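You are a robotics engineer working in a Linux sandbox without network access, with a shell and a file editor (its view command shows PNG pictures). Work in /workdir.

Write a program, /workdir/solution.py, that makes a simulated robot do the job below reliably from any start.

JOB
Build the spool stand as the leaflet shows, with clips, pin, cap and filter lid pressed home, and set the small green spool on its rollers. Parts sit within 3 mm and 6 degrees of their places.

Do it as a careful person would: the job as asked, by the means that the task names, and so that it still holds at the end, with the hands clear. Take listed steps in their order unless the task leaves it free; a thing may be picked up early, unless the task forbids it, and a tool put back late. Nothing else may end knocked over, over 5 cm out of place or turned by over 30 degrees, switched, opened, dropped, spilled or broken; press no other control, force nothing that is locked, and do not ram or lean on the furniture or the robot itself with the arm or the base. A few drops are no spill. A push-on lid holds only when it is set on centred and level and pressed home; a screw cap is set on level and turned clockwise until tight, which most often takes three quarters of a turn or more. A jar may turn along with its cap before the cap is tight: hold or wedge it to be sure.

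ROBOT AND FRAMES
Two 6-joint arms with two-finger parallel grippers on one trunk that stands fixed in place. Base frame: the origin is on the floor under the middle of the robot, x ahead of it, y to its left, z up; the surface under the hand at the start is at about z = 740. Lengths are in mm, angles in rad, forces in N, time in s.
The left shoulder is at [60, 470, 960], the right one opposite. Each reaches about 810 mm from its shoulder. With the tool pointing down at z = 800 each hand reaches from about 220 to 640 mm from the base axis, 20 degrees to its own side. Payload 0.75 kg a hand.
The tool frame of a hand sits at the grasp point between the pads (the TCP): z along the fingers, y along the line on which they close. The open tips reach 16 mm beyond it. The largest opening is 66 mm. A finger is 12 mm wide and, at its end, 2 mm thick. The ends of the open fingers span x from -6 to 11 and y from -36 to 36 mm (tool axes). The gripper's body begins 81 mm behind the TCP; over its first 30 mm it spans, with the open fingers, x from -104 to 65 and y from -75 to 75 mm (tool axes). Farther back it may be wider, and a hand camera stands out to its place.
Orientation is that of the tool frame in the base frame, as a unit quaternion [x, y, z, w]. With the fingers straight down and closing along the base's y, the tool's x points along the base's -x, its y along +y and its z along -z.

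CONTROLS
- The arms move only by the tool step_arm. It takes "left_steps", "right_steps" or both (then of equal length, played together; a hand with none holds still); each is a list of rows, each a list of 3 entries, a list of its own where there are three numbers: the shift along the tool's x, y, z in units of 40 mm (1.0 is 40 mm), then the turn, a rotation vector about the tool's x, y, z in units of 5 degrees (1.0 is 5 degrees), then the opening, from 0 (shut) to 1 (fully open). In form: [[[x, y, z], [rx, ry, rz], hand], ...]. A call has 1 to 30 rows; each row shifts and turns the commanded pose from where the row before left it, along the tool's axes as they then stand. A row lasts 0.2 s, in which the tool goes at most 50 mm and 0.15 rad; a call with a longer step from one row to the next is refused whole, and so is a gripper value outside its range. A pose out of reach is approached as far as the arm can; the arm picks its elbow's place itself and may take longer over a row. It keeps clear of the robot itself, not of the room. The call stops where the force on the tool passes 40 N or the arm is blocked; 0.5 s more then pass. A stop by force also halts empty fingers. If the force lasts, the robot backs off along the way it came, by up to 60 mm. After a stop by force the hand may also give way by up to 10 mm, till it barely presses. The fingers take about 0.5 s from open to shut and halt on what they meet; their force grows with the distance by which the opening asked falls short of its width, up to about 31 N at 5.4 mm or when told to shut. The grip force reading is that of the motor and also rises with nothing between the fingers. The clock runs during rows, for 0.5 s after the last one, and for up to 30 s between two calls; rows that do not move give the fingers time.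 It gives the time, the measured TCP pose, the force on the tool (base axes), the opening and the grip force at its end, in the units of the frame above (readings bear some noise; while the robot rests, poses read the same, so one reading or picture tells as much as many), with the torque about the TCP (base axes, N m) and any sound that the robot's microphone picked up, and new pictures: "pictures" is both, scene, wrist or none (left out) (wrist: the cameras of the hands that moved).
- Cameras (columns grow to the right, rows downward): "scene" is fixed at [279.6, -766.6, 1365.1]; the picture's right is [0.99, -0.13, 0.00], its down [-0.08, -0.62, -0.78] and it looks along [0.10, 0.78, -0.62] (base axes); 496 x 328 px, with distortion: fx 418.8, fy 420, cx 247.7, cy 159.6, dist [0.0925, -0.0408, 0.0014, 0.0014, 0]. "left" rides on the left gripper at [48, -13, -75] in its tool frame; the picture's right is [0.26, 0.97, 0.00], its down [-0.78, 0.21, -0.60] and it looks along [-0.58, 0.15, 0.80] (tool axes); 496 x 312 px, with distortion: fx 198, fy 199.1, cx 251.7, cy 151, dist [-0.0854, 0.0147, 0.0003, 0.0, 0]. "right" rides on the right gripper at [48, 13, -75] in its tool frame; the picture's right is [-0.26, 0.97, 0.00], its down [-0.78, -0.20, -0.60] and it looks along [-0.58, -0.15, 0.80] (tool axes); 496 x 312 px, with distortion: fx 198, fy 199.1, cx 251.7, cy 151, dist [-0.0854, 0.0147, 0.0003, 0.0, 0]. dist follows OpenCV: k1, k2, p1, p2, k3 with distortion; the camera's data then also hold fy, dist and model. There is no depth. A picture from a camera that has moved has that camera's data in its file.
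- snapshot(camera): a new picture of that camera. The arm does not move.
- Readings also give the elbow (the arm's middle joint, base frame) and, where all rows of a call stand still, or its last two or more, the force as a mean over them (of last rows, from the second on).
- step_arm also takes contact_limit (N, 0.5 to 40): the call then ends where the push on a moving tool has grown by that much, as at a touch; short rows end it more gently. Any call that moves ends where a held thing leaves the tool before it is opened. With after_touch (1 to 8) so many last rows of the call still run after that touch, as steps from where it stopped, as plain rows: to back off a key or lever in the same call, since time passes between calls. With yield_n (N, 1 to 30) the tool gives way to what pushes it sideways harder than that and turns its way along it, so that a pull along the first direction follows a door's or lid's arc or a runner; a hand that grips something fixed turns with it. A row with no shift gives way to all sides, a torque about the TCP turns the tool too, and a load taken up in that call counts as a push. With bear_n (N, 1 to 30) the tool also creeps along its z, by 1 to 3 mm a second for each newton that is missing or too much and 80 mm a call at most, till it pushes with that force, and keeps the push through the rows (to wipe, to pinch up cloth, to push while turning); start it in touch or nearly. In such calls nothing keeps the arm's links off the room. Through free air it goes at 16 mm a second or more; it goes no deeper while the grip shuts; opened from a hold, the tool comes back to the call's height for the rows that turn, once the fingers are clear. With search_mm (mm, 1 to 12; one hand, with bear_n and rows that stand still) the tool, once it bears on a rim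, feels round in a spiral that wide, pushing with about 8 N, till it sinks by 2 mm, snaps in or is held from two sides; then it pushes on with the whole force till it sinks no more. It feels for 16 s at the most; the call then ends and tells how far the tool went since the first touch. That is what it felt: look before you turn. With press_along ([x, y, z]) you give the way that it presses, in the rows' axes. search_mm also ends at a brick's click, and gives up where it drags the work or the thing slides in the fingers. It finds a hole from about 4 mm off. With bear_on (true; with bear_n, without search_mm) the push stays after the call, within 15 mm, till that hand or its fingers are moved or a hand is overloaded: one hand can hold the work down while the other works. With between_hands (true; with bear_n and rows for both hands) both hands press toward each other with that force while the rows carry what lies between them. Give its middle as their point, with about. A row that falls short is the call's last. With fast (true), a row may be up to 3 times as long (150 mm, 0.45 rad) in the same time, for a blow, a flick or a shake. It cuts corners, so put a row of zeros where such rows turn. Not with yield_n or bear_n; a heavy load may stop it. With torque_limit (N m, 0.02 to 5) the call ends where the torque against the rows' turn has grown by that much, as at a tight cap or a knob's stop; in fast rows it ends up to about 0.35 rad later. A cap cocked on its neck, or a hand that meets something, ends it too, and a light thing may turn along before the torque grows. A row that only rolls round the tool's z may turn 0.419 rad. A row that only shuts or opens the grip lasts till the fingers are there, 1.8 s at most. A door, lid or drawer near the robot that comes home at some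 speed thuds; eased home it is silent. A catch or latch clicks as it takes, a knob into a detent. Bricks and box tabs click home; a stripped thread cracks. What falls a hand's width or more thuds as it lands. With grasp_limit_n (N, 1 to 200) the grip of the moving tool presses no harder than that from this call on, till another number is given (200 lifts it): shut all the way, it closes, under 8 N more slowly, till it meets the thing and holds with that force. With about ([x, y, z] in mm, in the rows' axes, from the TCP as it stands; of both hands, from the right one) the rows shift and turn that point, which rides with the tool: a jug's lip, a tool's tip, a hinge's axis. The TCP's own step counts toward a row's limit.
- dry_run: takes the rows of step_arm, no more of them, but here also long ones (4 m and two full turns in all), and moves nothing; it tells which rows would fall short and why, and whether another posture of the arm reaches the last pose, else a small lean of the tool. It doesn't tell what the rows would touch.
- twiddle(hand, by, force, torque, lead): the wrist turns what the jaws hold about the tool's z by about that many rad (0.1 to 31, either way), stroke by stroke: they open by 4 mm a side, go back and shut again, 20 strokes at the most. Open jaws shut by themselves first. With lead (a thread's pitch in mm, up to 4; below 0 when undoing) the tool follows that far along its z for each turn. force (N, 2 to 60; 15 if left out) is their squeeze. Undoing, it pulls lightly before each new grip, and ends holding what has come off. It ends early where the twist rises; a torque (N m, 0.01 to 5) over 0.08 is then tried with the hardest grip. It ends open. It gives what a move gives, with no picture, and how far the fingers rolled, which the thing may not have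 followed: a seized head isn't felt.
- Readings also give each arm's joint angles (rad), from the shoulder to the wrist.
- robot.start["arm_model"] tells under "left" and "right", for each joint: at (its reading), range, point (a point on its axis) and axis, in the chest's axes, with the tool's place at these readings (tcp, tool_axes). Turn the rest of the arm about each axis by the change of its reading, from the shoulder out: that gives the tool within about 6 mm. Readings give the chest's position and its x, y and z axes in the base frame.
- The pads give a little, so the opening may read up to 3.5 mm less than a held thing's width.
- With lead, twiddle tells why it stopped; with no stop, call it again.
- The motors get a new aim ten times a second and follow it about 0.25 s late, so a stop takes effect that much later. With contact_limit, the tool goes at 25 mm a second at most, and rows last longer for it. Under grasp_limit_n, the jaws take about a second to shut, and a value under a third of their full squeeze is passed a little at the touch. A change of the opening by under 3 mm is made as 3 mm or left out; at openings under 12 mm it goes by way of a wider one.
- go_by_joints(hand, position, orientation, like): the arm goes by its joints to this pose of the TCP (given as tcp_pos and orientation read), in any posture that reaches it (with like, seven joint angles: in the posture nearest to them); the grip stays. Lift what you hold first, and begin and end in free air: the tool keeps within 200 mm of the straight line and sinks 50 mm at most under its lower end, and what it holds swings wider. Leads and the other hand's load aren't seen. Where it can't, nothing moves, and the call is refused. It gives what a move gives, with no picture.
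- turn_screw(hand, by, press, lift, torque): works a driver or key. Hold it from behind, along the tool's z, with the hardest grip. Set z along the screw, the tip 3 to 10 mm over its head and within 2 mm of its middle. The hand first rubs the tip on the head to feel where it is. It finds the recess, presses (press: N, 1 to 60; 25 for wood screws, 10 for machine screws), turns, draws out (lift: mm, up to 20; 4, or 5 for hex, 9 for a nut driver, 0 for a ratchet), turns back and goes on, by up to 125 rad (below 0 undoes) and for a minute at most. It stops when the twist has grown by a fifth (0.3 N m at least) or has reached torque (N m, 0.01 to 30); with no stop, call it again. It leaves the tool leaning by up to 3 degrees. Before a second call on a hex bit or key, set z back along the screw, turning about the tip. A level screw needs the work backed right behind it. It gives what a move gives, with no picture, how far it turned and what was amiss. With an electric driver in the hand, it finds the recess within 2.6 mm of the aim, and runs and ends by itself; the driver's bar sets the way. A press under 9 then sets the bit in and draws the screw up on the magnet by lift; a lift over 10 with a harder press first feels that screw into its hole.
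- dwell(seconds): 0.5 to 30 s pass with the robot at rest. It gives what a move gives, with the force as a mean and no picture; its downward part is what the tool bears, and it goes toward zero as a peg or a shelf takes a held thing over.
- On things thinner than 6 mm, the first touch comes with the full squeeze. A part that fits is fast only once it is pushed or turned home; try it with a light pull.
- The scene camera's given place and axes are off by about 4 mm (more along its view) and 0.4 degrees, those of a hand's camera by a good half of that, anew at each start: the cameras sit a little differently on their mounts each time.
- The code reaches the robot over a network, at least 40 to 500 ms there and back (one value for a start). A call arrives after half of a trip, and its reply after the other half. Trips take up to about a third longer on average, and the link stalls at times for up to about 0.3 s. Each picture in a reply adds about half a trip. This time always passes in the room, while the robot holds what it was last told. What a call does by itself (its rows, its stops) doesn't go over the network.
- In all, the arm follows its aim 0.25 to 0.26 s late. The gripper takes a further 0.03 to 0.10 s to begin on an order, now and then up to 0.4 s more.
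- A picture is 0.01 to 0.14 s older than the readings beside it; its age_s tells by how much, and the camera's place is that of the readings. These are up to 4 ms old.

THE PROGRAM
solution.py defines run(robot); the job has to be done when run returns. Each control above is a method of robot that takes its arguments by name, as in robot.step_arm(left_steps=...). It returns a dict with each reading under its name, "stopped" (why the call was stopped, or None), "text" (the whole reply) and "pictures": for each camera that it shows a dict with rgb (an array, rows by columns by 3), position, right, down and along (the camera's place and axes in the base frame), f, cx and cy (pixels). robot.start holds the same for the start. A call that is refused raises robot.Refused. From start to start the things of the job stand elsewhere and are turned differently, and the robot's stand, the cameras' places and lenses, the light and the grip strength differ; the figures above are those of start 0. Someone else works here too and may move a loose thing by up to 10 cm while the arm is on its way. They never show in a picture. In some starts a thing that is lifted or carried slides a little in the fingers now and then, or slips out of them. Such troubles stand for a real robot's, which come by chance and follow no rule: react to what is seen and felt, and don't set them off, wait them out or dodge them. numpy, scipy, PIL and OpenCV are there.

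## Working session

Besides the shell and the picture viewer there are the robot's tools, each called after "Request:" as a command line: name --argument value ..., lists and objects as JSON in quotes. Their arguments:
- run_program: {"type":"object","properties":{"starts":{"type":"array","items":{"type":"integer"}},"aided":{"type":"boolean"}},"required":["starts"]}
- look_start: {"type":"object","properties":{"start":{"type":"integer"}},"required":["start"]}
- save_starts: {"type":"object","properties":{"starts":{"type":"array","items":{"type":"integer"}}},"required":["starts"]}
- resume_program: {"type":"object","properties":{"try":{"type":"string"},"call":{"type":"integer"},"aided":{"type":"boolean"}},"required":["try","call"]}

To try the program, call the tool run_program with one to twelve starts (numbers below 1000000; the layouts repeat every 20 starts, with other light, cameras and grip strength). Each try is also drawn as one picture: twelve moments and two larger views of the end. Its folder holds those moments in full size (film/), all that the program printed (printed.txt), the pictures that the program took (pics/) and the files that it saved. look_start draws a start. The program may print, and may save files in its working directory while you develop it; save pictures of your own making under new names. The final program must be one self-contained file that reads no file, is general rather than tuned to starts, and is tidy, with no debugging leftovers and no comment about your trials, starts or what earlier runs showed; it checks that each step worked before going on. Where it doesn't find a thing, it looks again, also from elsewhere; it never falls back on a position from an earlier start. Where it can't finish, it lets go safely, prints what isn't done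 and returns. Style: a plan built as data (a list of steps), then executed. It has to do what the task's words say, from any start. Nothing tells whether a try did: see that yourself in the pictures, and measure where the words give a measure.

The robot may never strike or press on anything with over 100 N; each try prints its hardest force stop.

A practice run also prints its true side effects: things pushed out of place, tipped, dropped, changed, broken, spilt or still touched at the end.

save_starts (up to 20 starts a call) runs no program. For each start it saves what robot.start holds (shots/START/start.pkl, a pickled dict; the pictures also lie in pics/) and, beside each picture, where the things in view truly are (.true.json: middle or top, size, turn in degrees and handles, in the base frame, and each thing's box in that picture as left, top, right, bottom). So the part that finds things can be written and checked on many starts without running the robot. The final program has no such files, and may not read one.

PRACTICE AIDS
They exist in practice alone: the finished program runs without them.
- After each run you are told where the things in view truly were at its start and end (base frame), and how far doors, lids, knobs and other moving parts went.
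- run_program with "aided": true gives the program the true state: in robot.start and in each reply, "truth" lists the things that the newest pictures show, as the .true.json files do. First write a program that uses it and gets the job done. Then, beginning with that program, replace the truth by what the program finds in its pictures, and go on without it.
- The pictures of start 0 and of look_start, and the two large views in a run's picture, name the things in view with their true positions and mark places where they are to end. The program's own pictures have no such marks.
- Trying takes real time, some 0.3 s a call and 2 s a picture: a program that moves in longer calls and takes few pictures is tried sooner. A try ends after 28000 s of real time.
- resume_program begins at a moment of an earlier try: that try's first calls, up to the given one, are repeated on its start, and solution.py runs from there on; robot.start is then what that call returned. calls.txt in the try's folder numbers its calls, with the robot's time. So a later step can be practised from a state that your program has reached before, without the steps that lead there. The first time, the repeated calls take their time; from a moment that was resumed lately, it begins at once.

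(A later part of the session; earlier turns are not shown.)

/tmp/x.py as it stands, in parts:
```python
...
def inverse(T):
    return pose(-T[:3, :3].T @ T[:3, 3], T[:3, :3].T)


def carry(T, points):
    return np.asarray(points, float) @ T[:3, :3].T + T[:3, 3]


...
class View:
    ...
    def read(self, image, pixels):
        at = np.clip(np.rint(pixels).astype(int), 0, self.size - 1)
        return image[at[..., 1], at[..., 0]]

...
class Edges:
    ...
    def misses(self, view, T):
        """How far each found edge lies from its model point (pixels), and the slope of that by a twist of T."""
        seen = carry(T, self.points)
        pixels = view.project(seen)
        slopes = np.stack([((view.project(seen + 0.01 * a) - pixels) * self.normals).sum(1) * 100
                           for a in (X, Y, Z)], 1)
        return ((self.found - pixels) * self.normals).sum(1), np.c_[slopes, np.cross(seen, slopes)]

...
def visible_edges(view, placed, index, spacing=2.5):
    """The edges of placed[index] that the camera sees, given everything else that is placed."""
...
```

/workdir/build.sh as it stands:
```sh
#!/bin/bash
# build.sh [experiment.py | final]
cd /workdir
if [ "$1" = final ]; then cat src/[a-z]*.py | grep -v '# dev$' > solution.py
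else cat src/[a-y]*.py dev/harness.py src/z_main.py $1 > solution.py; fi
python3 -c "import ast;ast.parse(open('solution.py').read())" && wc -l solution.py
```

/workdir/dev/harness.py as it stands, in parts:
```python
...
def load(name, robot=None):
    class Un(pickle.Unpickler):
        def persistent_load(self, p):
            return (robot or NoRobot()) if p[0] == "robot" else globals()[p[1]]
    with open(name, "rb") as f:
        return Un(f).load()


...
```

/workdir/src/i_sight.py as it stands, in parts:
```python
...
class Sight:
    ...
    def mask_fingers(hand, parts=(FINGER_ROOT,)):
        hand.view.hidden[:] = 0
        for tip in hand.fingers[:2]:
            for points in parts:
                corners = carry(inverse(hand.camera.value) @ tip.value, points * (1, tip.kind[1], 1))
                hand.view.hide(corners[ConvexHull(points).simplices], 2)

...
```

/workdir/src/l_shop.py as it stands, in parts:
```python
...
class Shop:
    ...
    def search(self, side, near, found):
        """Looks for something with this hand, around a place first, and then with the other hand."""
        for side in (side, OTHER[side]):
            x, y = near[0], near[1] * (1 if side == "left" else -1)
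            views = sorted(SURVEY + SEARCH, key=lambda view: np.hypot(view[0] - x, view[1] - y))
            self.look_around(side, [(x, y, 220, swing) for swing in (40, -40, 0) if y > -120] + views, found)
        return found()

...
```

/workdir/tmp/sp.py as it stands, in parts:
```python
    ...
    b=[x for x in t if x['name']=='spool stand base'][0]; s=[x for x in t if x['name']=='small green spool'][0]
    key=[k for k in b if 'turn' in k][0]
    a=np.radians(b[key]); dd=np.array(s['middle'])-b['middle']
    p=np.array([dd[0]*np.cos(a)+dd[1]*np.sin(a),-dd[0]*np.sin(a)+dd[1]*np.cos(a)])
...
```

```bash
cd /workdir && cat src/i_sight.py src/d_shapes.py
```

```text
# ---------------------------------------------------------------- seeing

RESTING = spread((25, 25, 0.3), (0.2, 0.2, 10))
FALLEN = spread((25, 25, 7), (3, 3, 10))
SHOVED = spread((25, 25, 0), (0, 0, 10))
PINCH = np.array([5.4, 0.0, 7.0])
SLIPS = [(0.8, 0.3, 0), *[(1, 0.5, way * swing) for swing in (10, 20, 32, 45) for way in (1, -1)], (4, 0.5, 0), (10, 6, 0)]
LEANS = [np.array([np.cos(a), np.sin(a), 0]) * lean * DEG for lean in (10, 20) for a in np.arange(10) * 36 * DEG]
LEAST_AGREEMENT = {"base": 0.8, "holder": 0.6, "pin": 0.6}
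LEAST_MERIT = {"holder": 0.3}
FARTHEST_MOVE, GREATEST_SURPRISE = 160.0, 45.0
WORK_ZONE = np.array([[230, -620], [680, 680]])


class Sight:
    """Finds things in the hands' pictures, and refines their poses together with the arms' calibration."""

    def __init__(self, belief, hands):
        self.belief, self.vacated, self.fallen = belief, [], set()
        self.fingers = [finger for hand in hands for finger in hand.fingers]
        self.worth = 0  # dev

    @property
    def bodies(self):
        return [member for member in self.belief.members if isinstance(member, Body) and member.kind]

    def of_kind(self, kind):
        return [body for body in self.bodies if body.kind == kind]

    def placed(self, hand, first):
        """All shapes in the camera's frame, that of the given body first."""
        to_camera = inverse(hand.camera.pose)
        others = [body for body in self.bodies + self.fingers if body is not first]
        return [(body.shape, to_camera @ body.pose) for body in [first] + others]

    @staticmethod
    def mask_fingers(hand, parts=(FINGER_ROOT,)):
        hand.view.hidden[:] = 0
        for tip in hand.fingers[:2]:
            for points in parts:
                corners = carry(inverse(hand.camera.value) @ tip.value, points * (1, tip.kind[1], 1))
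                hand.view.hide(corners[ConvexHull(points).simplices], 2)

    def mask_whole_fingers(self, hand):
        self.mask_fingers(hand, (FINGER_ROOT, np.vstack([FINGER_TIP, FINGER_WAIST])))

    def solve(self, hand, sightings, rounds, scale):
        """Gauss-Newton steps on what the picture shows; returns the information about all estimates."""
        for _ in range(rounds):
            matrix, pull = self.prior.copy(), -self.prior @ self.moved
            for body, edges in sightings:
                miss, slopes = edges.misses(hand.view, inverse(hand.camera.pose) @ body.pose)
                weight = edges.strength / (1 + (miss / scale) ** 2) / max(0.6, scale) ** 2
                slopes = np.c_[slopes, edges.outward]
                H, g = slopes.T @ (slopes * weight[:, None]), slopes.T @ (weight * miss)
                bloom = H[:6, 6] / (H[6, 6] + 0.35 ** -2)
                A = self.belief.slopes(hand.camera, body)
                matrix += A.T @ (H[:6, :6] - np.outer(bloom, H[6, :6])) @ A
                pull += A.T @ (g[:6] - bloom * g[6])
            step = np.linalg.solve(matrix, pull)
            self.belief.correct(step)
            self.moved += step
        return matrix

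    def fit(self, hand, patches, reach):
        """Pulls bodies onto their patches and then onto their edges; returns how well the worst one agrees."""
        self.prior, self.moved = np.linalg.inv(self.belief.cov), np.zeros(len(self.belief.cov))
        sightings = [(body, Edges(np.tile(patch.point, (2, 1)), np.eye(2), np.zeros(2), strength=np.full(2, 8.0),
                                  found=np.tile(patch.pixel, (2, 1)))) for body, patch in patches.items() if patch]
        matrix = self.solve(hand, sightings, 3, 6.0)
        for reach in [*np.geomspace(reach, 2, 1 + round(1.5 * np.log2(reach / 2))), 2]:
            sightings = []
            for body in patches:
                placed = self.placed(hand, body)
                sightings.append((body, visible_edges(hand.view, placed, 0)))
                if len(sightings[-1][1].points) < 8:
                    return 0.0
                sightings[-1][1].search(hand.view, placed[0][1], reach)
            matrix = self.solve(hand, sightings, 3, 0.22 * reach)
        cov = np.linalg.inv(matrix)
        self.belief.cov = (cov + cov.T) / 2
        if self.moved @ self.prior @ self.moved > GREATEST_SURPRISE:
            return 0.0
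        return min(edges.agreement(hand.view, inverse(hand.camera.pose) @ body.pose) for body, edges in sightings)

    def blur(self, hand, body):
        """How uncertain the place of a body in the picture is, in pixels."""
        middle = carry(inverse(hand.camera.pose) @ body.pose, body.shape.middle)
        slopes = np.c_[np.eye(3), -skew(middle)] @ self.belief.slopes(hand.camera, body)
        across = (np.eye(3) - np.outer(unit(middle), unit(middle))) @ slopes
        return np.sqrt(np.trace(across @ self.belief.cov @ across.T)) * hand.view.focal[0] / max(middle[2], 30)

    def calibrate_camera(self, hand):
        """Places the camera on the hand by the tips of the empty fingers; tells whether they showed clearly."""
        self.mask_fingers(hand)
        saved = self.belief.save()
        patches = {tip: match_patch(hand.view, self.placed(hand, tip), 0, 16) for tip in hand.fingers[:2]}
        if all(patches.values()) and self.fit(hand, patches, 5) > 0.75:
            return True
        self.belief.restore(saved)
        return False

    def track(self, hand, body, drift=None, recalibrate=False):
        """Refines a body by the newest picture; tells whether it was seen.

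        Where that explains the picture better, the body may have drifted, or the arm's calibration be wrong.
        """
        doubts = [{}] + [{body: drift}] * (drift is not None)
        doubts += [{hand.offsets: OFFSET_SIGMA, **{b: SHOVED / 3 for b in self.bodies if b.carrier is None}}] * recalibrate
        return self.best_fit(hand, body, [(body.value, doubt) for doubt in doubts])

    def track_load(self, hand, body):
        """Tracks a held part, which may have slid or swung between the pads."""
        guesses = [(body.value, {})]
        for slide, aside, swing in SLIPS:
            T = shift(*PINCH) @ spin(Y, swing * DEG) @ shift(*-PINCH) @ body.value
            swung = np.r_[np.cross(Y, T[:3, 3] - PINCH), Y] * 5 * DEG
            sunk = np.r_[hand.pose[2, :3] * (slide, 0, slide), 0, 0, 0]
            guesses.append((T, {body: np.vstack([np.diag(spread((aside, 0.1, aside), 0.3)), swung, sunk])}))
        return self.best_fit(hand, body, guesses)

    def track_seated(self, hand, body, seat, play):
        """Tracks a part that has been left in its seat, where it may also stand higher than believed, or lean."""
        likely = [(body.value, {body: play}), (shift(z=5) @ body.value, {body: play}), (body.value, {body: spread(3, 5)})]
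        likely += [(seat @ T, {body: spread((3, 1, 0.7), 1.5)}) for T in ASKEW.get(body.kind, ())]
        leaning = [(nudge(seat, np.r_[10 * Z, lean]), {body: play}) for lean in LEANS]
        return self.best_fit(hand, body, likely) or self.best_fit(hand, body, leaning)

    def best_fit(self, hand, body, guesses):
        """Fits a body from each guess (pose and doubts) in turn; a later one has to agree clearly better."""
        self.worth = 0  # dev
        if hand.view is None:
            return False
        self.mask_fingers(hand)
        saved = best = self.belief.save()
        needed, expected = LEAST_AGREEMENT.get(body.kind, 0.5), self.edge_count(hand, body)
        for body.value, doubts in guesses:
            for member, sigma in doubts.items():
                self.belief.doubt(member, sigma)
            agreement = self.follow(hand, body) * min(1.0, 1.2 * self.edge_count(hand, body) / expected)
            if agreement > needed:
                best, needed = self.belief.save(), agreement + 0.08
                self.worth = agreement  # dev
                if hand.offsets in doubts: log('recalibrated %.2f' % agreement)  # dev
            self.belief.restore(saved)
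            if needed > 0.95:
                break
        self.belief.restore(best)
        body.sightings += best is not saved
        return best is not saved

    def edge_count(self, hand, body):
        return 1 + len(visible_edges(hand.view, self.placed(hand, body), 0).points)

    def follow(self, hand, body):
        """Fits a body from where it is believed to be; the base's edges count even where shade hides its colour."""
        blur = self.blur(hand, body)
        patch = match_patch(hand.view, self.placed(hand, body), 0, min(3 * blur + 4, 60))
        if patch.overlap > 0.3 and patch.area > 25:
            return self.fit(hand, {body: patch if blur > 2.5 else None}, np.clip(2 * blur + 2, 3, patch.reach))
        return self.fit(hand, {body: None}, min(2 * blur + 3, 10)) if body.kind == "base" and patch else 0.0

    def missing(self, hand, body):
        """Whether the picture plainly shows that a body is not where it is believed to be."""
        if hand.view is None:
            return False
        self.mask_whole_fingers(hand)
        patch = match_patch(hand.view, self.placed(hand, body), 0, min(3 * self.blur(hand, body) + 4, 30))
        return patch.area > 60 and patch.share > 0.6 and patch.overlap < 0.25

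    def crowded(self, body):
        """Whether a body stands where another one is, or a supposed holder where the tray has held another part."""
        taken = [(other.position, 28 if body.kind == "holder" else 14) for other in self.bodies
                 if other is not body and other.carrier is not body] + self.vacated * (body.kind == "holder")
        return any(np.linalg.norm((place - body.position)[:2]) < radius for place, radius in taken)

    def blobs(self, hand, kind):
        """Middle, area and some rays of each blob in the picture that has this kind's colour; steel shows by shade."""
        self.mask_whole_fingers(hand)
        colour = SHAPES[kind].colour.replace("steel", "black")
        mask = np.uint8((hand.view.labels == COLOUR[colour]) & (hand.view.hidden == 0))
        _, blobs, stats, middles = cv2.connectedComponentsWithStats(
            cv2.morphologyEx(mask, cv2.MORPH_OPEN, np.ones((2 if colour == "black" else 3,) * 2)))
        for blob in 1 + np.argsort(-stats[1:, 4])[:30]:
            area = stats[blob, 4]
            yield middles[blob], area, hand.view.rays(np.argwhere(blobs == blob)[::1 + area // 100, ::-1])

    def discover(self, hand, kinds):
        """Takes in the things of these kinds, all of one colour, that show in the picture and are not known yet."""
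        for pixel, area, rays in self.blobs(hand, kinds[0]):
            to_camera = inverse(hand.camera.pose)
            _, _, owner, colour = cast([(body.shape, to_camera @ body.pose) for body in self.bodies], rays)
            explained = colour == COLOUR[SHAPES[kinds[0]].colour] if self.fallen & set(kinds) else owner >= 0
            if explained.mean() < 0.3:
                self.locate(hand, [Body(kind, np.eye(4)) for kind in kinds], pixel, area)

    def relocate(self, hand, body):
        """Seeks a body all over the picture; tells whether it was found."""
        return any(self.locate(hand, [body], pixel, area) for pixel, area, _ in self.blobs(hand, body.kind))

    def locate(self, hand, bodies, pixel, area):
        """Places whichever of the bodies best explains a blob; tells whether any of them does."""
        saved = best = self.belief.save()
        most, before = LEAST_MERIT.get(bodies[0].kind, 0.5), bodies[0].position
        for body in bodies:
            fallen = body.kind in self.fallen
            for body.value, patch in [guess for attitude in [np.eye(4)] + TOPPLED.get(body.kind, []) * fallen
                                      for guess in self.guesses(hand, body, attitude, pixel, area)]:
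                self.belief.reset(body, FALLEN if fallen else RESTING)
                agreement = self.fit(hand, {body: patch}, patch.reach)
                patch = match_patch(hand.view, self.placed(hand, body), 0, 1)
                if (agreement > LEAST_AGREEMENT.get(body.kind, 0.5) and agreement * patch.overlap > most
                        and patch.share > 0.5 and not self.crowded(body)
                        and not (body.sightings and np.linalg.norm(body.position - before) > FARTHEST_MOVE)):
                    most, best = agreement * patch.overlap, self.belief.save()
                    found = body.kind, body.position, '%.2f %.2f' % (agreement, patch.overlap)  # dev
                self.belief.restore(saved)
        self.belief.restore(best)
        if best is not saved: log('found', *found)  # dev
        return best is not saved

    def guesses(self, hand, body, attitude, pixel, area):
        """The likeliest poses in which a body, resting in this attitude, could make a blob of colour."""
        kind, shape, view, camera = body.kind, body.shape, hand.view, hand.camera.pose
        height = (TABLE_Z if kind == "base" else TRAY_Z) - carry(attitude, shape.corners)[:, 2].min()
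        bulk = carry(attitude, shape.solids[0].at[2, 3] * Z)
        ray = camera[:3, :3] @ view.rays(pixel)
        distance = (height + bulk[2] - camera[2, 3]) / min(ray[2], -1e-3)
        x, y, _ = camera[:3, 3] + ray * distance
        radius = shape.radius * view.focal[0] / distance
        in_zone = (WORK_ZONE[0] < (x, y)).all() and ((x, y) < WORK_ZONE[1]).all()
        if not (in_zone and 0.03 < area / radius ** 2 < 8 and distance < (600 if kind == "base" else 380)):
            return []
        if kind == "holder":
            ring = pixel + 1.1 * radius * np.array([[np.cos(a), np.sin(a)] for a in np.arange(40) * 9 * DEG])
            disc = view.read(view.labels, pixel + np.linspace(0, 1.1, 12)[:, None, None] * (ring - pixel))
            if (np.mean(view.shows(ring) & (view.read(view.labels, ring) == COLOUR["grey"])) < 0.7
                    or np.mean(disc > COLOUR["wood"]) > 0.02):
                return []
        guesses = []
        for yaw in range(0, 360 if tilt(attitude) else SYMMETRY.get(kind, 1), 30 if kind == "clip" else 15):
            body.value = flat(x, y, height, yaw * DEG) @ shift(*-bulk[:2]) @ attitude
            guesses.append((body.value, match_patch(view, self.placed(hand, body), 0, 4 + 0.5 * radius)))
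        guesses.sort(key=lambda guess: -guess[1].overlap)
        return [guess for guess in guesses[:4 if kind == "base" or tilt(attitude) else 2] if guess[1].overlap > 0.3]


# ---------------------------------------------------------------- the parts

TABLE_Z, TRAY_Z, DECK_Z = 740.0, 744.0, 760.0
CRADLE_X, SLOT_Y, POT_X, PIN_X, NOTCH_X = -47.5, 34.0, 51.5, 100.5, 38.0
FINGER_TIP = np.array([[10.4, -0.1, 15.3], [0.4, -0.1, 15.3], [10.4, 1.7, 15.3], [0.4, 1.7, 15.3]])
FINGER_WAIST = np.array([[23.5, 5.7, -44], [-21.1, 5.9, -44], [21.8, 28.6, -44], [-10, 20, -44]])
ROOT_PROFILE = (24, -43), (29, -47), (28.5, -52), (17.5, -72), (-3, -72), (-21, -55), (-20, -43)
FINGER_ROOT = np.array([[x, y, z] for x, z in ROOT_PROFILE for y in (8 + x / 7.5, 27.2)])


def rounded_plate(x, y, z, corner, **more):
    posts = [post(2 * corner, z, u * (x - corner), v * (y - corner), **more) for u in (1, -1) for v in (1, -1)]
    return [box(both(x), both(y - corner), z, **more), box(both(x - corner), both(y), z, **more)] + posts


def make_shapes():
    """Wheels have their origin on their axis, the base on its top face, the others in the middle of their foot."""
    hole = dict(cut=True, edges="top")
    neck = (FINGER_TIP + FINGER_WAIST) / 2
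    fingers = {(name, side): Shape("black", [Hull(np.vstack(ends) * (1, side, 1))])
               for name, ends in (("tip", (FINGER_TIP, neck)), ("blade", (neck, FINGER_WAIST))) for side in (1, -1)}
    return {
        **fingers,
        "base": Shape("white", rounded_plate(122.5, 50, (-20, 0), 10.5, edges="top") + [
            box((CRADLE_X - 50, CRADLE_X + 50), (y - 4.2, y + 4.2), (-14, 0), **hole) for y in both(SLOT_Y)] + [
            post(31, (-14, 0), POT_X, **hole), post(8.6, (-14, 0), PIN_X, **hole)]),
        "cheek": Shape("orange", [box(both(49.5), both(3.8), (0, 52))] + [
            box((x - 4.4, x + 4.4), both(3.8), (30.7, 52), cut=True) for x in both(NOTCH_X)]),
        "roller": Shape("purple", [shaft(22, both(25.5)), shaft(28, (25.5, 28.5)), shaft(28, (-28.5, -25.5)),
                                   shaft(8, both(40), colour="steel", edges="none")]),
        "clip": Shape("blue", [box(both(8.6), both(6.8), (12, 23.8)), box(both(4.2), both(3.6), (0, 12), edges="none"),
                               box(both(8.6), (4, 6.8), (10, 12)), box(both(8.6), (-6.8, -4), (10, 12))]),
        "pot": Shape("teal", [post(30, (0, 34)), post(24, (10, 34), **hole)]),
        "wad": Shape("yellow", [post(21.6, (0, 28)), post(18, (28, 30), edges="top")]),
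        "lid": Shape("teal", [post(36, (0, 16))]),
        "pin": Shape("steel", [post(8, (0.5, 39.2)), post(7.4, (39.2, 40), colour="black", edges="top")]),
        "holder": Shape("steel", [box(both(7), both(7), (0, 12), colour="grey"), post(8, (0, 39.2)),
                                  box(both(4.9), both(4.9), (11, 12.05), colour="black", edges="top")]),
        "pulley": Shape("red", [post(32, (0, 3.6)), post(26, (3.6, 10.4)), post(32, (10.4, 14)),
                                post(9, (0, 14), **hole)]),
        "cap": Shape("yellow", [post(16, (0, 14)), post(14.4, (14, 15), edges="top")]),
        "spool": Shape("green", [shaft(140, (19.5, 22.5), colour="black"), shaft(140, (-22.5, -19.5), colour="black"),
                                 shaft(128, both(19.5), edges="none")]),
    }


SHAPES = make_shapes()
SYMMETRY = {"base": 360, "cheek": 180, "roller": 180, "clip": 180, "spool": 180, "holder": 90}
# The attitudes, besides the upright one, in which a part that has fallen tends to lie.
TOPPLED = {"cheek": [spin(X, 90 * DEG)], "clip": [spin(axis, 90 * DEG) for axis in (X, Y)],
           "spool": [spin(X, angle * DEG) for angle in (90, 70)]}
# How a part comes to rest in its seat when one of its ends has missed it.
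ASKEW = {"cheek": [shift(4 * end, 0, 7.3) @ spin(Y, -8.4 * end * DEG) for end in (1, -1)]}
```

```bash
cd /workdir && sed -i "s/key=\[k for k in b if 'turn' in k\]\[0\]/key='yaw'/; s/'middle'/'centre'/g; /if not out: print/d" tmp/sp.py && python3 tmp/sp.py 059 063 066
```

```text
059_start460 277 x -15.3 y 377.1 z 64.0 yaw -60.0 left [-331.  382.  226.] 217 left True 0.86 [-0.2 -0.2 3.9 | 2.5 -0.4 0.6]
059_start461 320 x -0.3 y -0.5 z 101.0 yaw 0.0 left [ 52.   6. 283.] 320 left True 0.97 [1.4 0.1 0.3 | 0.1 -0.1 0.0]
059_start462 321 x 0.1 y 1.2 z 101.0 yaw 1.0 left [-40.  -9. 269.] 321 left True 1.00 [-1.2 0.3 -0.2 | -0.2 0.1 0.2]
059_start463 304 x -1.0 y 1.2 z 101.0 yaw 0.0 left [-54. -10. 268.] 304 left True 0.95 [-1.9 -0.1 0.3 | -0.1 0.2 0.1]
059_start464 309 x -0.8 y -0.0 z 101.0 yaw 0.0 left [-65.  -4. 273.] 309 left True 0.96 [-2.2 -0.2 -0.1 | -0.0 0.2 0.0]
059_start465 291 x 0.3 y 2.5 z 101.0 yaw 0.0 left [-38. -13. 269.] 291 left True 0.82 [-1.5 1.3 0.4 | -0.3 0.1 0.5]
059_start466 507 x 50.4 y 381.0 z 64.0 yaw -68.0 right [  92. -211.  139.] 159 left True 0.92 [-1.4 -0.0 0.4 | -0.2 0.4 0.4] snapped
059_start467 270 x -0.3 y -1.8 z 101.0 yaw 0.0 left [-63.  -2. 269.] 270 left True 0.99 [-1.6 -1.6 -0.2 | -0.3 0.3 -0.1]
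059_start468 334 x -0.5 y 0.6 z 101.0 yaw 0.0 left [-101.  -16.  275.] 334 left True 0.99 [-0.6 -0.7 -0.0 | -0.1 0.1 -0.0]
059_start469 307 x 0.5 y 2.3 z 101.0 yaw 0.0 left [-42. -11. 276.] 307 left True 0.99 [-1.4 1.5 0.2 | -0.1 0.2 0.2]
059_start470 283 x -0.0 y -0.6 z 102.0 yaw 0.0 left [-42. -13. 271.] 283 left True 0.98 [-2.4 -1.0 2.0 | 4.2 1.0 0.2]
059_start471 310 x 0.9 y 1.6 z 101.0 yaw 0.0 left [-42. -13. 273.] 310 left True 0.99 [-1.0 0.7 0.1 | -0.2 0.1 0.2]
063_start472 330 x 0.0 y 2.2 z 101.0 yaw 0.0 left [-43. -12. 275.] 330 left True 0.99 [-1.4 1.3 0.2 | -0.3 0.2 0.2]
063_start473 324 x 0.3 y 0.3 z 101.0 yaw 0.0 left [-39. -19. 277.] 324 left True 0.98 [-0.5 0.3 0.2 | -0.1 -0.0 0.1]
063_start474 335 x 0.4 y -0.6 z 101.0 yaw 0.0 right [-41.   5. 274.] 335 left True 0.92 [-1.3 -0.2 0.6 | -0.0 0.1 -0.0]
063_start475 341 x 0.1 y 0.1 z 101.0 yaw 0.0 left [-51.  -2. 269.] 341 left True 1.00 [-0.7 -0.7 -0.1 | -0.1 0.1 0.0]
063_start476 639 x 0.5 y 1.5 z 101.0 yaw -1.0 left [-64. -19. 265.] 639 left True 0.99 [-0.9 0.2 -0.3 | -0.1 0.1 0.0]
063_start477 308 x 0.2 y 1.2 z 101.0 yaw 0.0 left [-48. -11. 273.] 308 left True 0.94 [-1.0 -0.3 0.0 | -0.2 0.1 0.0]
063_start478 310 x 0.0 y 1.4 z 101.0 yaw 0.0 left [-67.  -8. 273.] 310 left True 0.99 [-0.9 1.1 0.3 | -0.3 0.2 0.2]
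063_start479 341 x 0.2 y 0.9 z 101.0 yaw 0.0 left [-63. -10. 254.] 341 left True 1.00 [-1.1 -0.6 -0.6 | -0.1 0.2 0.1]
063_start480 303 x -0.3 y 0.9 z 101.0 yaw 0.0 left [-45. -11. 271.] 303 left True 0.97 [-1.0 0.1 -0.2 | -0.1 0.1 0.2]
063_start481 363 x 0.1 y 1.6 z 101.0 yaw 0.0 left [-36.  -3. 280.] 363 left True 0.99 [-1.2 0.8 0.5 | -0.2 0.1 0.2]
063_start482 325 x 0.1 y 0.4 z 101.0 yaw 0.0 left [-40.  -4. 267.] 325 left True 0.98 [-1.7 -0.1 0.4 | -0.1 0.0 -0.0]
063_start483 350 x -0.3 y -1.6 z 101.0 yaw 0.0 left [-53. -16. 279.] 350 left True 0.99 [-1.6 -2.1 -0.1 | -0.0 0.2 0.0]
066_start484 333 x -0.2 y 0.5 z 101.0 yaw 1.0 left [-75.  -4. 271.] 333 left True 0.93 [-1.9 0.6 0.3 | -0.0 0.2 0.3]
066_start485 308 x -0.0 y 1.2 z 101.0 yaw 0.0 left [-38. -14. 269.] 308 left True 0.97 [-0.8 -0.2 0.3 | -0.1 0.1 0.1]
066_start486 330 x -0.6 y -0.1 z 101.0 yaw 0.0 left [-41. -11. 284.] 330 left True 1.00 [-2.6 -0.1 0.3 | -0.0 0.2 0.0]
066_start487 317 x 0.4 y -1.4 z 101.0 yaw 0.0 left [-59.  -0. 266.] 317 left True 1.00 [-1.9 -1.0 -0.3 | -0.3 0.2 0.2]
066_start488 376 x -0.4 y 0.0 z 101.0 yaw 0.0 left [-58. -19. 270.] 376 left True 0.99 [-0.4 -0.4 0.1 | -0.2 0.1 0.1]
066_start489 327 x -0.0 y -0.6 z 101.0 yaw 0.0 left [-37.  -9. 278.] 327 left True 0.99 [-1.2 -0.9 0.1 | -0.2 0.2 0.0]
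066_start490 330 x 0.1 y 0.8 z 101.0 yaw 0.0 left [-44. -12. 268.] 330 left True 0.98 [-0.8 -0.5 0.4 | -0.2 0.1 0.1]
066_start491 322 x 0.1 y 2.2 z 101.0 yaw 0.0 left [-44. -13. 280.] 322 left True 1.00 [-1.0 0.9 0.7 | -0.2 0.1 0.2]
066_start492 308 x -0.9 y 0.2 z 101.0 yaw 0.0 left [-47. -13. 275.] 308 left True 0.99 [-1.7 -0.4 -0.1 | -0.1 0.2 0.3]
066_start493 300 x 0.5 y -0.6 z 101.0 yaw 0.0 left [-46. -24. 269.] 300 left True 0.93 [-0.7 -1.1 -0.2 | -0.1 0.1 0.2]
066_start494 297 x 0.2 y -0.8 z 101.0 yaw 0.0 left [-62. -15. 268.] 297 left True 0.97 [-1.6 -1.5 -0.5 | -0.1 0.1 -0.1]
066_start495 348 x 0.3 y -1.3 z 101.0 yaw 0.0 left [-54.  -3. 271.] 348 left True 0.97 [-0.9 -1.6 -0.2 | -0.1 0.2 0.1]
21.467301908039534 86.7250230233481 36
```

```bash
cd /workdir && ls runs/066_start491 | grep -i spool; python3 - <<'E'
import cv2,glob,numpy as np
fs=[sorted(glob.glob(f'runs/{r}/v*spool_left.jpg'))[-1] for r in ('066_start491','063_start476')]
cv2.imwrite('tmp/o.png',np.vstack([cv2.imread(f) for f in fs]))
E
```

```text
v0286_spool_hover.jpg
v0286_spool_hover.pkl
v0287_spool_around.jpg
v0287_spool_around.pkl
v0289_spool_shut.jpg
v0289_spool_shut.pkl
v0293_spool_load.jpg
v0293_spool_load.pkl
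v0293_spool_seat.jpg
v0293_spool_seat.pkl
v0294_spool_seat.jpg
v0294_spool_seat.pkl
v0303_spool_left.jpg
v0303_spool_left.pkl
v0305_spool_hover.jpg
v0305_spool_hover.pkl
v0306_spool_around.jpg
v0306_spool_around.pkl
v0309_spool_shut.jpg
v0309_spool_shut.pkl
v0313_spool_load.jpg
v0313_spool_load.pkl
v0313_spool_seat.jpg
v0313_spool_seat.pkl
v0314_spool_seat.jpg
v0314_spool_seat.pkl
v0322_spool_left.jpg
v0322_spool_left.pkl
```

View /workdir/tmp/o.png

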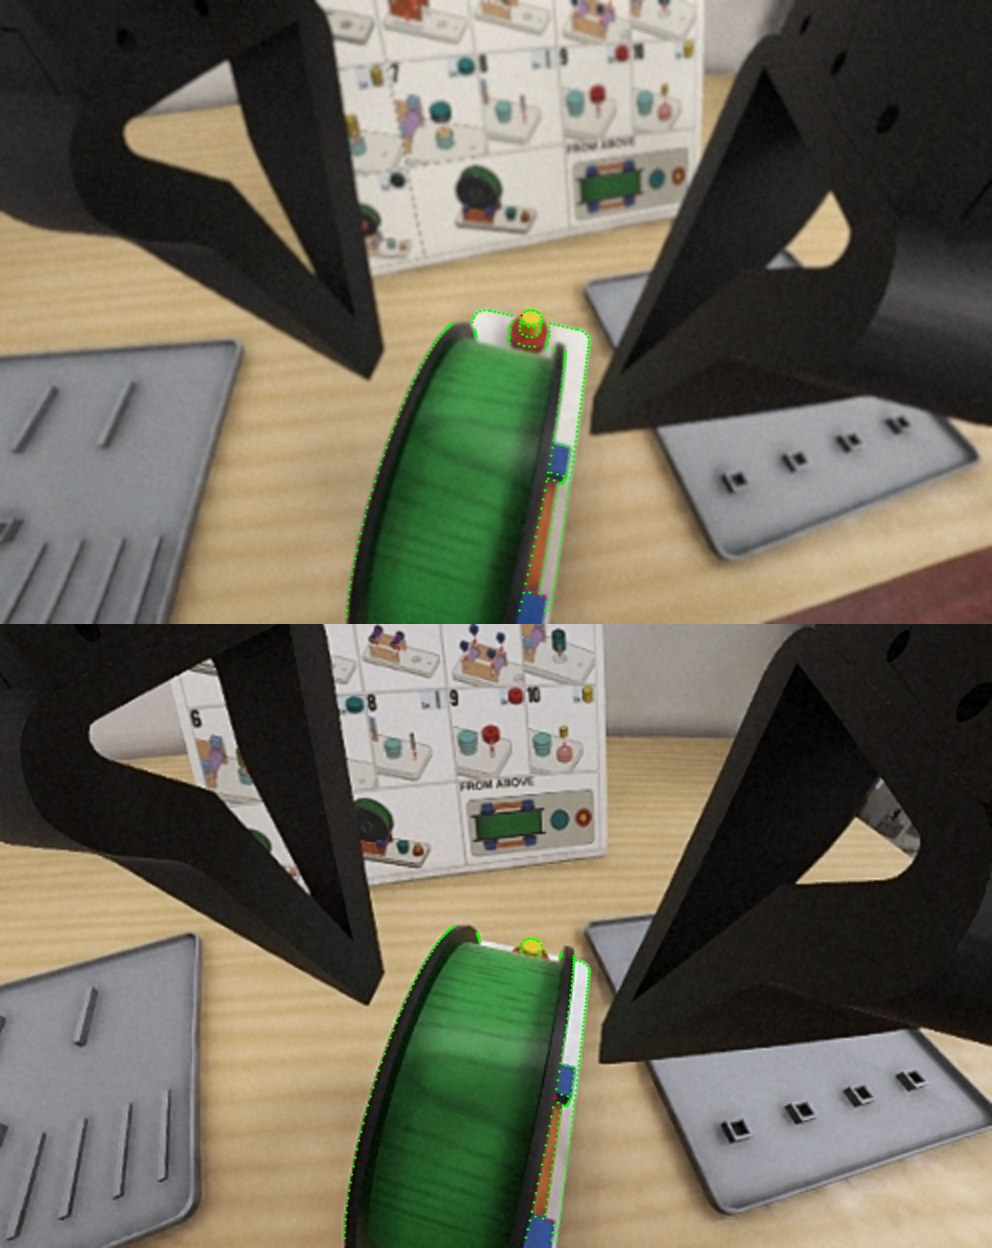

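```bash
cd /workdir && cat src/e_view.py; cat tmp/replay.py
```

```text
# ---------------------------------------------------------------- pictures


class View:
    """One hand camera's picture, balanced so that the table has its known colour."""

    def __init__(self, picture, cast_colour=None):
        rgb = np.ascontiguousarray(picture["rgb"][..., :3], np.float32) / 255
        wood = wood_colour(rgb)
        self.cast_colour = next(c for c in (cast_colour, wood, COLOURS["wood"]) if c is not None)
        rgb = rgb * np.float32(np.divide(COLOURS["wood"], self.cast_colour))
        if wood is not None:
            rgb *= np.sum(self.cast_colour) / wood.sum()
        self.labels, self.light = name_colours(rgb), rgb ** GAMMA
        self.size = np.array(rgb.shape[1::-1])
        self.focal = np.array([picture["f"], picture.get("fy", picture["f"])], float)
        self.centre = np.array([picture["cx"], picture["cy"]], float)
        self.dist = np.array(picture.get("dist", np.zeros(5)), float)
        axes = np.c_[picture["right"], picture["down"], picture["along"]]
        self.reported = pose(picture["position"], Rotation.from_matrix(axes).as_matrix())
        self.hidden = np.zeros(rgb.shape[:2], np.uint8)

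    def bend(self, xy):
        k1, k2, p1, p2, k3 = self.dist
        x, y = xy[..., 0], xy[..., 1]
        r = x * x + y * y
        radial = 1 + r * (k1 + r * (k2 + r * k3))
        return np.stack([x * radial + 2 * p1 * x * y + p2 * (r + 2 * x * x),
                         y * radial + 2 * p2 * x * y + p1 * (r + 2 * y * y)], -1)

    def project(self, points):
        """Pixels of points given in the camera's frame."""
        xy = np.clip(points[..., :2] / np.maximum(points[..., 2:], 1e-3), -3, 3)
        return self.bend(xy) * self.focal + self.centre

    def rays(self, pixels):
        """Unit rays through pixels, in the camera's frame."""
        goal = (np.asarray(pixels, float) - self.centre) / self.focal
        xy = goal.copy()
        for _ in range(8):
            xy += goal - self.bend(xy)
        return unit(np.concatenate([xy, np.ones_like(xy[..., :1])], -1))

    def hide(self, triangles, margin):
        """Marks the pixels that these triangles (camera's frame) cover."""
        sides = np.roll(triangles, -1, 1) - triangles
        outlines = triangles[:, :, None] + sides[:, :, None] * np.linspace(0, 1, 6, False)[:, None]
        for outline in np.rint(self.project(outlines.reshape(len(triangles), -1, 3))).astype(np.int32):
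            cv2.fillPoly(self.hidden, [outline], 1)
            cv2.polylines(self.hidden, [outline], True, 1, 2 * margin + 1)

    def shows(self, pixels, margin=2):
        """Which pixels lie in the picture and are not hidden."""
        inside = ((pixels >= margin) & (pixels <= self.size - 1 - margin)).all(-1)
        return inside & (self.read(self.hidden, pixels) == 0)

    def read(self, image, pixels):
        at = np.clip(np.rint(pixels).astype(int), 0, self.size - 1)
        return image[at[..., 1], at[..., 0]]

    def sample(self, pixels):
        grid = np.asarray(pixels, np.float32).reshape(len(pixels), -1, 2)
        found = cv2.remap(self.light, grid, None, cv2.INTER_CUBIC, borderMode=cv2.BORDER_REPLICATE)
        return found.reshape(pixels.shape[:-1] + (3,))


@dataclass
class Edges:
    """Model points that should lie on edges in a picture, and how those edges should look."""
    points: np.ndarray
    normals: np.ndarray
    outward: np.ndarray
    filters: np.ndarray = None
    signed: np.ndarray = None
    found: np.ndarray = None
    strength: np.ndarray = None

    def search(self, view, T, reach):
        """Looks up to reach pixels to either side of each model point for its edge in the picture."""
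        pixels = view.project(carry(T, self.points))
        steps = np.arange(-reach - 1.5, reach + 1.6, 0.5)
        lines = pixels[:, None] + steps[:, None] * self.normals[:, None]
        aside = self.normals[:, None, ::-1] * (1, -1)
        colours = sum(view.sample(lines + k * aside) for k in (-1, 0, 1)) / 3
        profile = (colours * self.filters[:, None]).sum(-1)
        slope = (profile[:, 4:] - profile[:, :-4]) + (profile[:, 3:-1] - profile[:, 1:-3])
        slope = np.where(self.signed[:, None], slope, np.abs(slope)) * view.shows(lines[:, 2:-2])
        steps, middle = steps[3:-3], slope[:, 1:-1]
        grain = 0.004 + 0.05 * np.linalg.norm(colours[:, 3:-3], axis=-1)
        clear = np.clip(middle / grain - 1, 0, None) * (middle >= slope[:, :-2]) * (middle > slope[:, 2:])
        best = (np.sqrt(clear) * np.exp(-0.5 * (steps / (0.9 * reach)) ** 2)).argmax(1)
        rows = np.arange(len(best))
        low, top, high = slope[rows, best], slope[rows, best + 1], slope[rows, best + 2]
        offset = steps[best] + 0.25 * (high - low) / np.maximum(2 * top - low - high, 1e-6)
        self.strength = np.minimum(clear[rows, best] / 2.5, 1)
        self.found = pixels + np.clip(offset, -reach - 1, reach + 1)[:, None] * self.normals

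    def misses(self, view, T):
        """How far each found edge lies from its model point (pixels), and the slope of that by a twist of T."""
        seen = carry(T, self.points)
        pixels = view.project(seen)
        slopes = np.stack([((view.project(seen + 0.01 * a) - pixels) * self.normals).sum(1) * 100
                           for a in (X, Y, Z)], 1)
        return ((self.found - pixels) * self.normals).sum(1), np.c_[slopes, np.cross(seen, slopes)]

    def agreement(self, view, T):
        """The share of the model's edges that the picture bears out."""
        return np.mean((np.abs(self.misses(view, T)[0]) < 1.0) & (self.strength > 0.1))


def visible_edges(view, placed, index, spacing=2.5):
    """The edges of placed[index] that the camera sees, given everything else that is placed."""
    shape, T = placed[index]
    step = max(0.7, spacing * np.linalg.norm(carry(T, shape.middle)) / view.focal[0])
    outlines = [solid.outline(inverse(T)[:3, 3], step) for solid in shape.solids if solid.edges != "none"]
    points, tangents = (np.vstack(part) for part in zip(*outlines))
    seen = carry(T, points)
    pixels = view.project(seen)
    way = view.project(seen + 0.1 * tangents @ T[:3, :3].T) - pixels
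    normals = unit(way[:, ::-1] * (1, -1))
    keep = (seen[:, 2] > 10) & (np.linalg.norm(way, axis=1) * seen[:, 2] > 0.03 * view.focal[0])
    keep &= view.shows(pixels + 2 * normals) & view.shows(pixels - 2 * normals)
    points, pixels, normals, reach = points[keep], pixels[keep], normals[keep], np.linalg.norm(seen[keep], axis=1)
    probes = pixels + np.array([-0.1, 0.1, -1.6, 1.6])[:, None, None] * normals
    depth, facing, owner, colour = (found.reshape((4, len(points)) + found.shape[1:])
                                    for found in cast(placed, view.rays(probes.reshape(-1, 2))))
    slack = 1.0 + 0.012 * reach
    own = (owner[:2] == index) & (np.abs(depth[:2] - reach) < slack)
    keep = own.any(0) & (depth[:2].min(0) > reach - slack) & (colour[:2] == colour[2:]).all(0)
    backdrop = view.read(view.labels, pixels + np.array([-5, 5])[:, None, None] * normals) == COLOUR["wood"]
    colour = np.where((owner[:2] < 0) & (backdrop | (shape.colour == "white")), COLOUR["wood"], colour[:2])
    before, after = PALETTE[colour] ** GAMMA
    contrast, brighter = unit(after) - unit(before), (after - before).sum(1)
    tinted = np.linalg.norm(contrast, axis=1) > 0.2
    crease = (facing[0] * facing[1]).sum(1) < 0.6
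    keep &= (colour[0] != colour[1]) | ((crease | ~own.all(0)) & (colour[0] != COLOUR["black"]))
    keep &= tinted | (((facing[:2] * facing[2:]).sum(-1) > 0.5) | (owner[:2] != index)).all(0)
    on_black = (colour == COLOUR["black"]).any(0)
    tinted &= ~on_black
    if shape.colour == "steel":
        keep &= ~((colour == COLOUR["black"]) & (owner[:2] != index)).any(0)
    sign = np.where(on_black | (np.abs(brighter) > 1.0), np.sign(brighter), 0)
    if shape.colour == "white":
        own &= facing[:2] @ T[:3, 2] > 0.9
        keep &= own.any(0) & ((owner == index) | (owner < 0)).all(0)
        sign = np.where(own[1], 1, -1)
    filters = np.where(tinted[:, None], unit(contrast), unit(before + after) * np.where(sign < 0, -1, 1)[:, None])
    if shape.colour == "steel":
        on_white = (colour == COLOUR["white"]).any(0)
        filters[on_white], sign[on_white] = 0.5 * filters[on_white], 0
    outward = own[0].astype(float) - own[1]
    return Edges(*(part[keep] for part in (points, normals, outward, filters, tinted | (sign != 0))))


@dataclass
class Patch:
    """How well a shape covers its likeness in a picture once shifted, and how far its edges may then still be off."""
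    overlap: float = 0.0
    area: float = 0.0
    share: float = 0.0
    pixel: np.ndarray = None
    point: np.ndarray = None
    reach: float = 4.0

    def __bool__(self):
        return self.pixel is not None


def match_outline(view, placed, index, radius):
    """Slides the edges of placed[index] by up to radius pixels onto edges in the picture."""
    edges = visible_edges(view, placed, index, 1.5)
    if len(edges.points) < 12:
        return Patch()
    pixels, steps = view.project(carry(placed[index][1], edges.points)), np.arange(-int(radius), int(radius) + 1)
    shifts = np.stack(np.meshgrid(steps, steps), -1).reshape(-1, 2)
    before, after = (view.sample(pixels + shifts[:, None] + k * edges.normals) for k in both(0.7))
    slope = ((after - before) * edges.filters).sum(-1) / (0.004 + 0.025 * np.linalg.norm(before + after, axis=-1))
    worth = (np.tanh(np.where(edges.signed, slope, np.abs(slope)) / 4) * view.shows(pixels + shifts[:, None])).mean(1)
    best = (worth - 0.08 * (shifts ** 2).sum(1) / radius ** 2).argmax()
    middle = edges.points.mean(0)
    return Patch(worth[best], np.prod(np.ptp(pixels, axis=0)), 1.0,
                 view.project(carry(placed[index][1], middle)) + shifts[best], middle, 2.5)


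def match_patch(view, placed, index, radius):
    """Slides the silhouette of placed[index] by up to radius pixels onto the pixels of the colour that it shows."""
    shape, T = placed[index]
    if shape.colour == "steel":
        return match_outline(view, placed, index, min(radius, 24))
    corners = view.project(carry(T, shape.corners))
    rim = 3 + 0.05 * min(np.ptp(corners, axis=0).max(), 150)
    low, high = np.maximum(corners.min(0) - rim, -20), np.minimum(corners.max(0) + rim, view.size + 20)
    if (high - low < 4).any() or carry(T, shape.middle)[2] < 20:
        return Patch()
    stride = max(1, int(np.sqrt(np.prod(high - low) / 1500)))
    pad, low = int(radius / stride) + 1, np.rint(low)
    columns, rows = ((high - low) / stride).astype(int) + 1
    wide = low + stride * np.stack(np.meshgrid(np.arange(-pad, columns + pad), np.arange(-pad, rows + pad)), -1)
    pixels = wide[pad:-pad, pad:-pad].reshape(-1, 2)
    rays = view.rays(pixels)
    depth, _, owner, colour = cast(placed, rays)
    shares = np.bincount(colour[owner == index], minlength=len(COLOUR))
    hue = COLOUR[shape.colour] if shares[COLOUR[shape.colour]] >= 0.12 * shares.sum() else shares.argmax()
    alike = colour == hue
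    own = alike & (owner == index)
    if shape.colour == "white":
        own &= np.abs(carry(inverse(T), rays * np.where(own, depth, 0)[:, None])[:, 2]) < 0.5
    if own.sum() < 6:
        return Patch()
    inner = np.float32(own).reshape(rows, columns)
    ring = cv2.dilate(inner, np.ones((2 * int(rim / stride) + 3,) * 2)) * ~alike.reshape(rows, columns)
    shown, right = view.shows(wide, 0), view.read(view.labels, wide) == hue
    hits, lacks, strays = (cv2.matchTemplate(np.float32(image), np.float32(mask), cv2.TM_CCORR) for image, mask in (
        (shown & right, inner), (shown & ~right, inner), (shown & right, ring)))
    shifts = stride * np.stack(np.meshgrid(*[np.arange(-pad, pad + 1)] * 2), -1)
    worth = hits - lacks - strays - 0.1 * np.sqrt(own.sum()) * np.linalg.norm(shifts, axis=-1) / stride
    best = np.unravel_index(worth.argmax(), worth.shape)
    middle = np.flatnonzero(own)[np.linalg.norm(pixels[own] - pixels[own].mean(0), axis=1).argmin()]
    seen = hits[best] + lacks[best]
    return Patch(hits[best] / max(seen + strays[best], 1), seen * stride ** 2, seen / own.sum(),
                 pixels[middle] + shifts[best], carry(inverse(T), rays[middle] * depth[middle]),
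                 4 + 0.16 * stride * np.sqrt(abs(seen)))


"""replay.py RUNGLOB kind 'shape-expr' ... : errors of the held part over its seat, with other shapes"""
import sys,glob,pickle,re,os,io,contextlib
os.environ['OMP_NUM_THREADS']=os.environ['OPENBLAS_NUM_THREADS']='1'
src=''.join(open(f).read() for f in sorted(glob.glob('/workdir/src/[a-y]*.py'))+['/workdir/dev/harness.py','/workdir/src/z_main.py'])
exec(src)
cv2.setNumThreads(1)
shot=lambda *a,**k:None
SEAT={'clip':([(-47.5+x,y) for x in(38,-38) for y in(34,-34)],798.3,'clip'),'pot':([(51.5,0)],763,'filter pot'),'lid':([(51.5,0)],782,'lid'),'pin':([(100.5,0)],766,'pulley pin'),
      'pulley':([(100.5,0)],767,'guide pulley'),'cap':([(100.5,0)],783.3,'cap'),'wad':([(51.5,0)],771,'wad'),'cheek':([(-47.5,34),(-47.5,-34)],772,'cheek'),'roller':([(-85.5,0),(-9.5,0)],780.4,'roller')}
class Done(Exception): pass
class Fake:
    class Refused(Exception): pass
    def __init__(s,R,calls): s.R,s.calls=R,calls
    def step_arm(s,pictures=None,**k):
        if not pictures:
            if not s.R[s.calls+1].get('pictures'): s.calls+=1
            return {**s.R[s.calls],'pictures':{}}
        s.calls+=1
        while not s.R[s.calls].get('pictures'):
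            s.hand.take(s.R[s.calls]); s.calls+=1
        return s.R[s.calls]
    go_by_joints=step_arm
ORIG=dict(SHAPES)
def job(a):
    d,ck,kind,variants=a
    R={c:r for c,_,_,r in pickle.load(open(d+'replies.pkl','rb'))[1:]}
    out=[]
    for v in variants:
        SHAPES.update(ORIG)
        robot=Fake(R,ck);shop=load(d+'ck%03d.pkl'%ck,robot);TAPS[:]=[robot]
        done=[b.value for b in shop.seats]
        undone=[s for s in PLAN if not any(b.kind==s.part.kind and np.linalg.norm(b.value[:2,3]-s.place[:2])<5 for b in shop.seats)]
        steps=due(shop,undone)
        if steps[0].part.kind!=kind: return None
        f=Fitting(shop,steps[0],1)
        try:
            with contextlib.redirect_stdout(io.StringIO()):
                f.choose(shop.loose(*f.part.kinds)[:len(steps)]);robot.hand=f.hand
                if v: exec(v,globals())
                f.approach();f.pick();f.bring();f.aim();w=shop.sight.worth;sl=gap(inverse(f.hold),f.body.value)/DEG;f.hand.go(f.entry(f.step.mouth+7),speed=60,look=True);f.sight_seat()
        except Exception as e:
            out.append([np.nan]*6);continue
        g=gap(f.place(),f.body.pose)[:3]
        r=R[robot.calls];T=r.get('truth') or []
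        b=[t for t in T if 'stand base' in t['name']]
        places,z,name=SEAT[kind]
        c=[t for t in T if name in t['name'] and t['centre'][2]>z+5]
        if not b or not c: return None
        b=b[0];a=np.radians(b['yaw']);Rm=np.array([[np.cos(a),-np.sin(a)],[np.sin(a),np.cos(a)]])
        c=np.array(max(c,key=lambda t:t['centre'][2])['centre'])
        t=min((c-np.r_[Rm@p+b['centre'][:2],z] for p in places),key=lambda v:np.linalg.norm(v[:2]))
        ray=c-f.hand.camera.position;h=unit(ray[:2]);e=t-g
        out.append([e[:2]@h,e[1]*h[0]-e[0]*h[1],e[2],sl[3],sl[4],10*w])
    return d.split('/')[-2],ck,np.array(out)
if __name__=='__main__':
    from multiprocessing import Pool
    kind,variants=sys.argv[2],['']+sys.argv[3:]
    jobs=[]
    for d in sorted(d for p in sys.argv[1].split(',') for d in glob.glob(f'/workdir/runs/{p}*/')):
        for l in open(d+'printed.txt'):
            w=l.split()
            if len(w)>3 and w[1]=='==' and kind in w[2:4] and os.path.exists(d+'ck%03d.pkl'%int(w[0])): jobs.append((d,int(w[0]),kind,variants))
    jobs=jobs[::int(os.environ.get('S',1))]
    res=[r for r in Pool(os.cpu_count()).map(job,jobs,1) if r and np.abs(r[2][0][:3]).max()<12]
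    if os.environ.get('V'):
        for n,ck,o in res: print(n,ck,*o)
    A=np.array([r[2] for r in res])
    for i,v in enumerate(variants): print(len(A),int(np.isnan(A[:,i,0]).sum()),'mean',np.nanmean(A[:,i],0),'sd',np.nanstd(A[:,i],0),'max',np.nanmax(np.abs(A[:,i]),0),v[-80:])
```

```bash
cd /workdir && cat > tmp/bloom.py <<'E'
import sys,glob,os
os.environ['OMP_NUM_THREADS']=os.environ['OPENBLAS_NUM_THREADS']='1'
exec(''.join(open(f).read() for f in sorted(glob.glob('/workdir/src/[a-y]*.py'))+['/workdir/dev/harness.py','/workdir/src/z_main.py']))
cv2.setNumThreads(1)
def job(f):
    shop=load(f); hand=shop.hands[shop.working]; s=shop.sight
    if hand.view is None: return None
    s.mask_fingers(hand)
    placed=s.placed(hand,shop.base); e=visible_edges(hand.view,placed,0)
    if len(e.points)<30: return None
    e.search(hand.view,placed[0][1],2)
    m=e.misses(hand.view,placed[0][1])[0]*e.outward
    ok=(np.abs(m)<1.3)&(e.strength>0.3)
    dist=np.linalg.norm(carry(placed[0][1],e.points),axis=1)
    cam=inverse(placed[0][1])[:3,3]
    g=[ok&(e.points[:,1]>49.5),ok&(e.points[:,1]<-49.5),ok&(e.points[:,0]>122),ok&(e.points[:,0]<-122)]
    return [np.mean(m[k]) if k.sum()>8 else np.nan for k in g]+[np.mean(dist[g[0]|g[1]]) if (g[0]|g[1]).any() else np.nan,*cam]
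if __name__=='__main__':
    from multiprocessing import Pool
    np.set_printoptions(precision=2)
    for tag in sys.argv[1:]:
        fs=sorted(glob.glob(f'/workdir/runs/06[36]_*/v*_{tag}.pkl'))[:60]
        A=np.array([r for r in Pool().map(job,fs) if r])
        both_=~np.isnan(A[:,0]+A[:,1])
        print(tag,len(A),both_.sum(),np.nanmean(A,0),'sum',np.nanmean(A[:,0]+A[:,1]),np.nanstd(A[:,0]+A[:,1]))
E
python3 tmp/bloom.py cheek_seat cheek_left roller_seat clip_seat pot_seat pin_seat cap_seat spool_seat spool_left 2>&1 | grep -v -i "warn\|print("
```

```text
cheek_seat 58 17 [  0.04   0.02   0.05   0.08 194.91 -80.32   0.61 142.79] sum 0.06224688044063445 0.12829980725237822
cheek_left 48 34 [  0.05   0.07   0.02   0.09 190.59 -81.16  21.72 154.87] sum 0.16160125019956695 0.18045765594041666
roller_seat 60 30 [  0.06   0.01   0.06   0.1  195.21 -61.2   32.   151.06] sum 0.05012057216334372 0.15006001045622044
clip_seat 60 27 [ -0.01  -0.02   0.1    0.12 188.75 -36.47 -15.99 157.02] sum -0.04594342872367293 0.13642858700468616
pot_seat 60 39 [  0.07   0.06   0.05    nan 148.23  33.23 -40.64 128.01] sum 0.13249398714144492 0.10626957191406049
pin_seat 48 37 [  0.12   0.12   0.1     nan 151.55  79.13 -38.52 123.01] sum 0.24793059486447774 0.10920999432817631
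cap_seat 60 38 [  0.02   0.01   0.02    nan 162.79  70.63 -43.8  132.14] sum 0.026145046080666975 0.1721520524946055
  var = nanvar(a, axis=axis, dtype=dtype, out=out, ddof=ddof,
spool_seat 2 0 [   nan   0.12    nan    nan 258.25 -89.48 -15.53 247.28] sum nan nan
spool_left 29 0 [  0.05  -0.05  -0.03    nan 293.27 -97.46 -12.08 260.71] sum nan nan
```

```bash
cd /workdir && ./build.sh; df -h /workdir | tail -1; du -sh runs
```

```text
2356 solution.py
/dev/vda        252G   38G   44G  46% /
36G	runs
```

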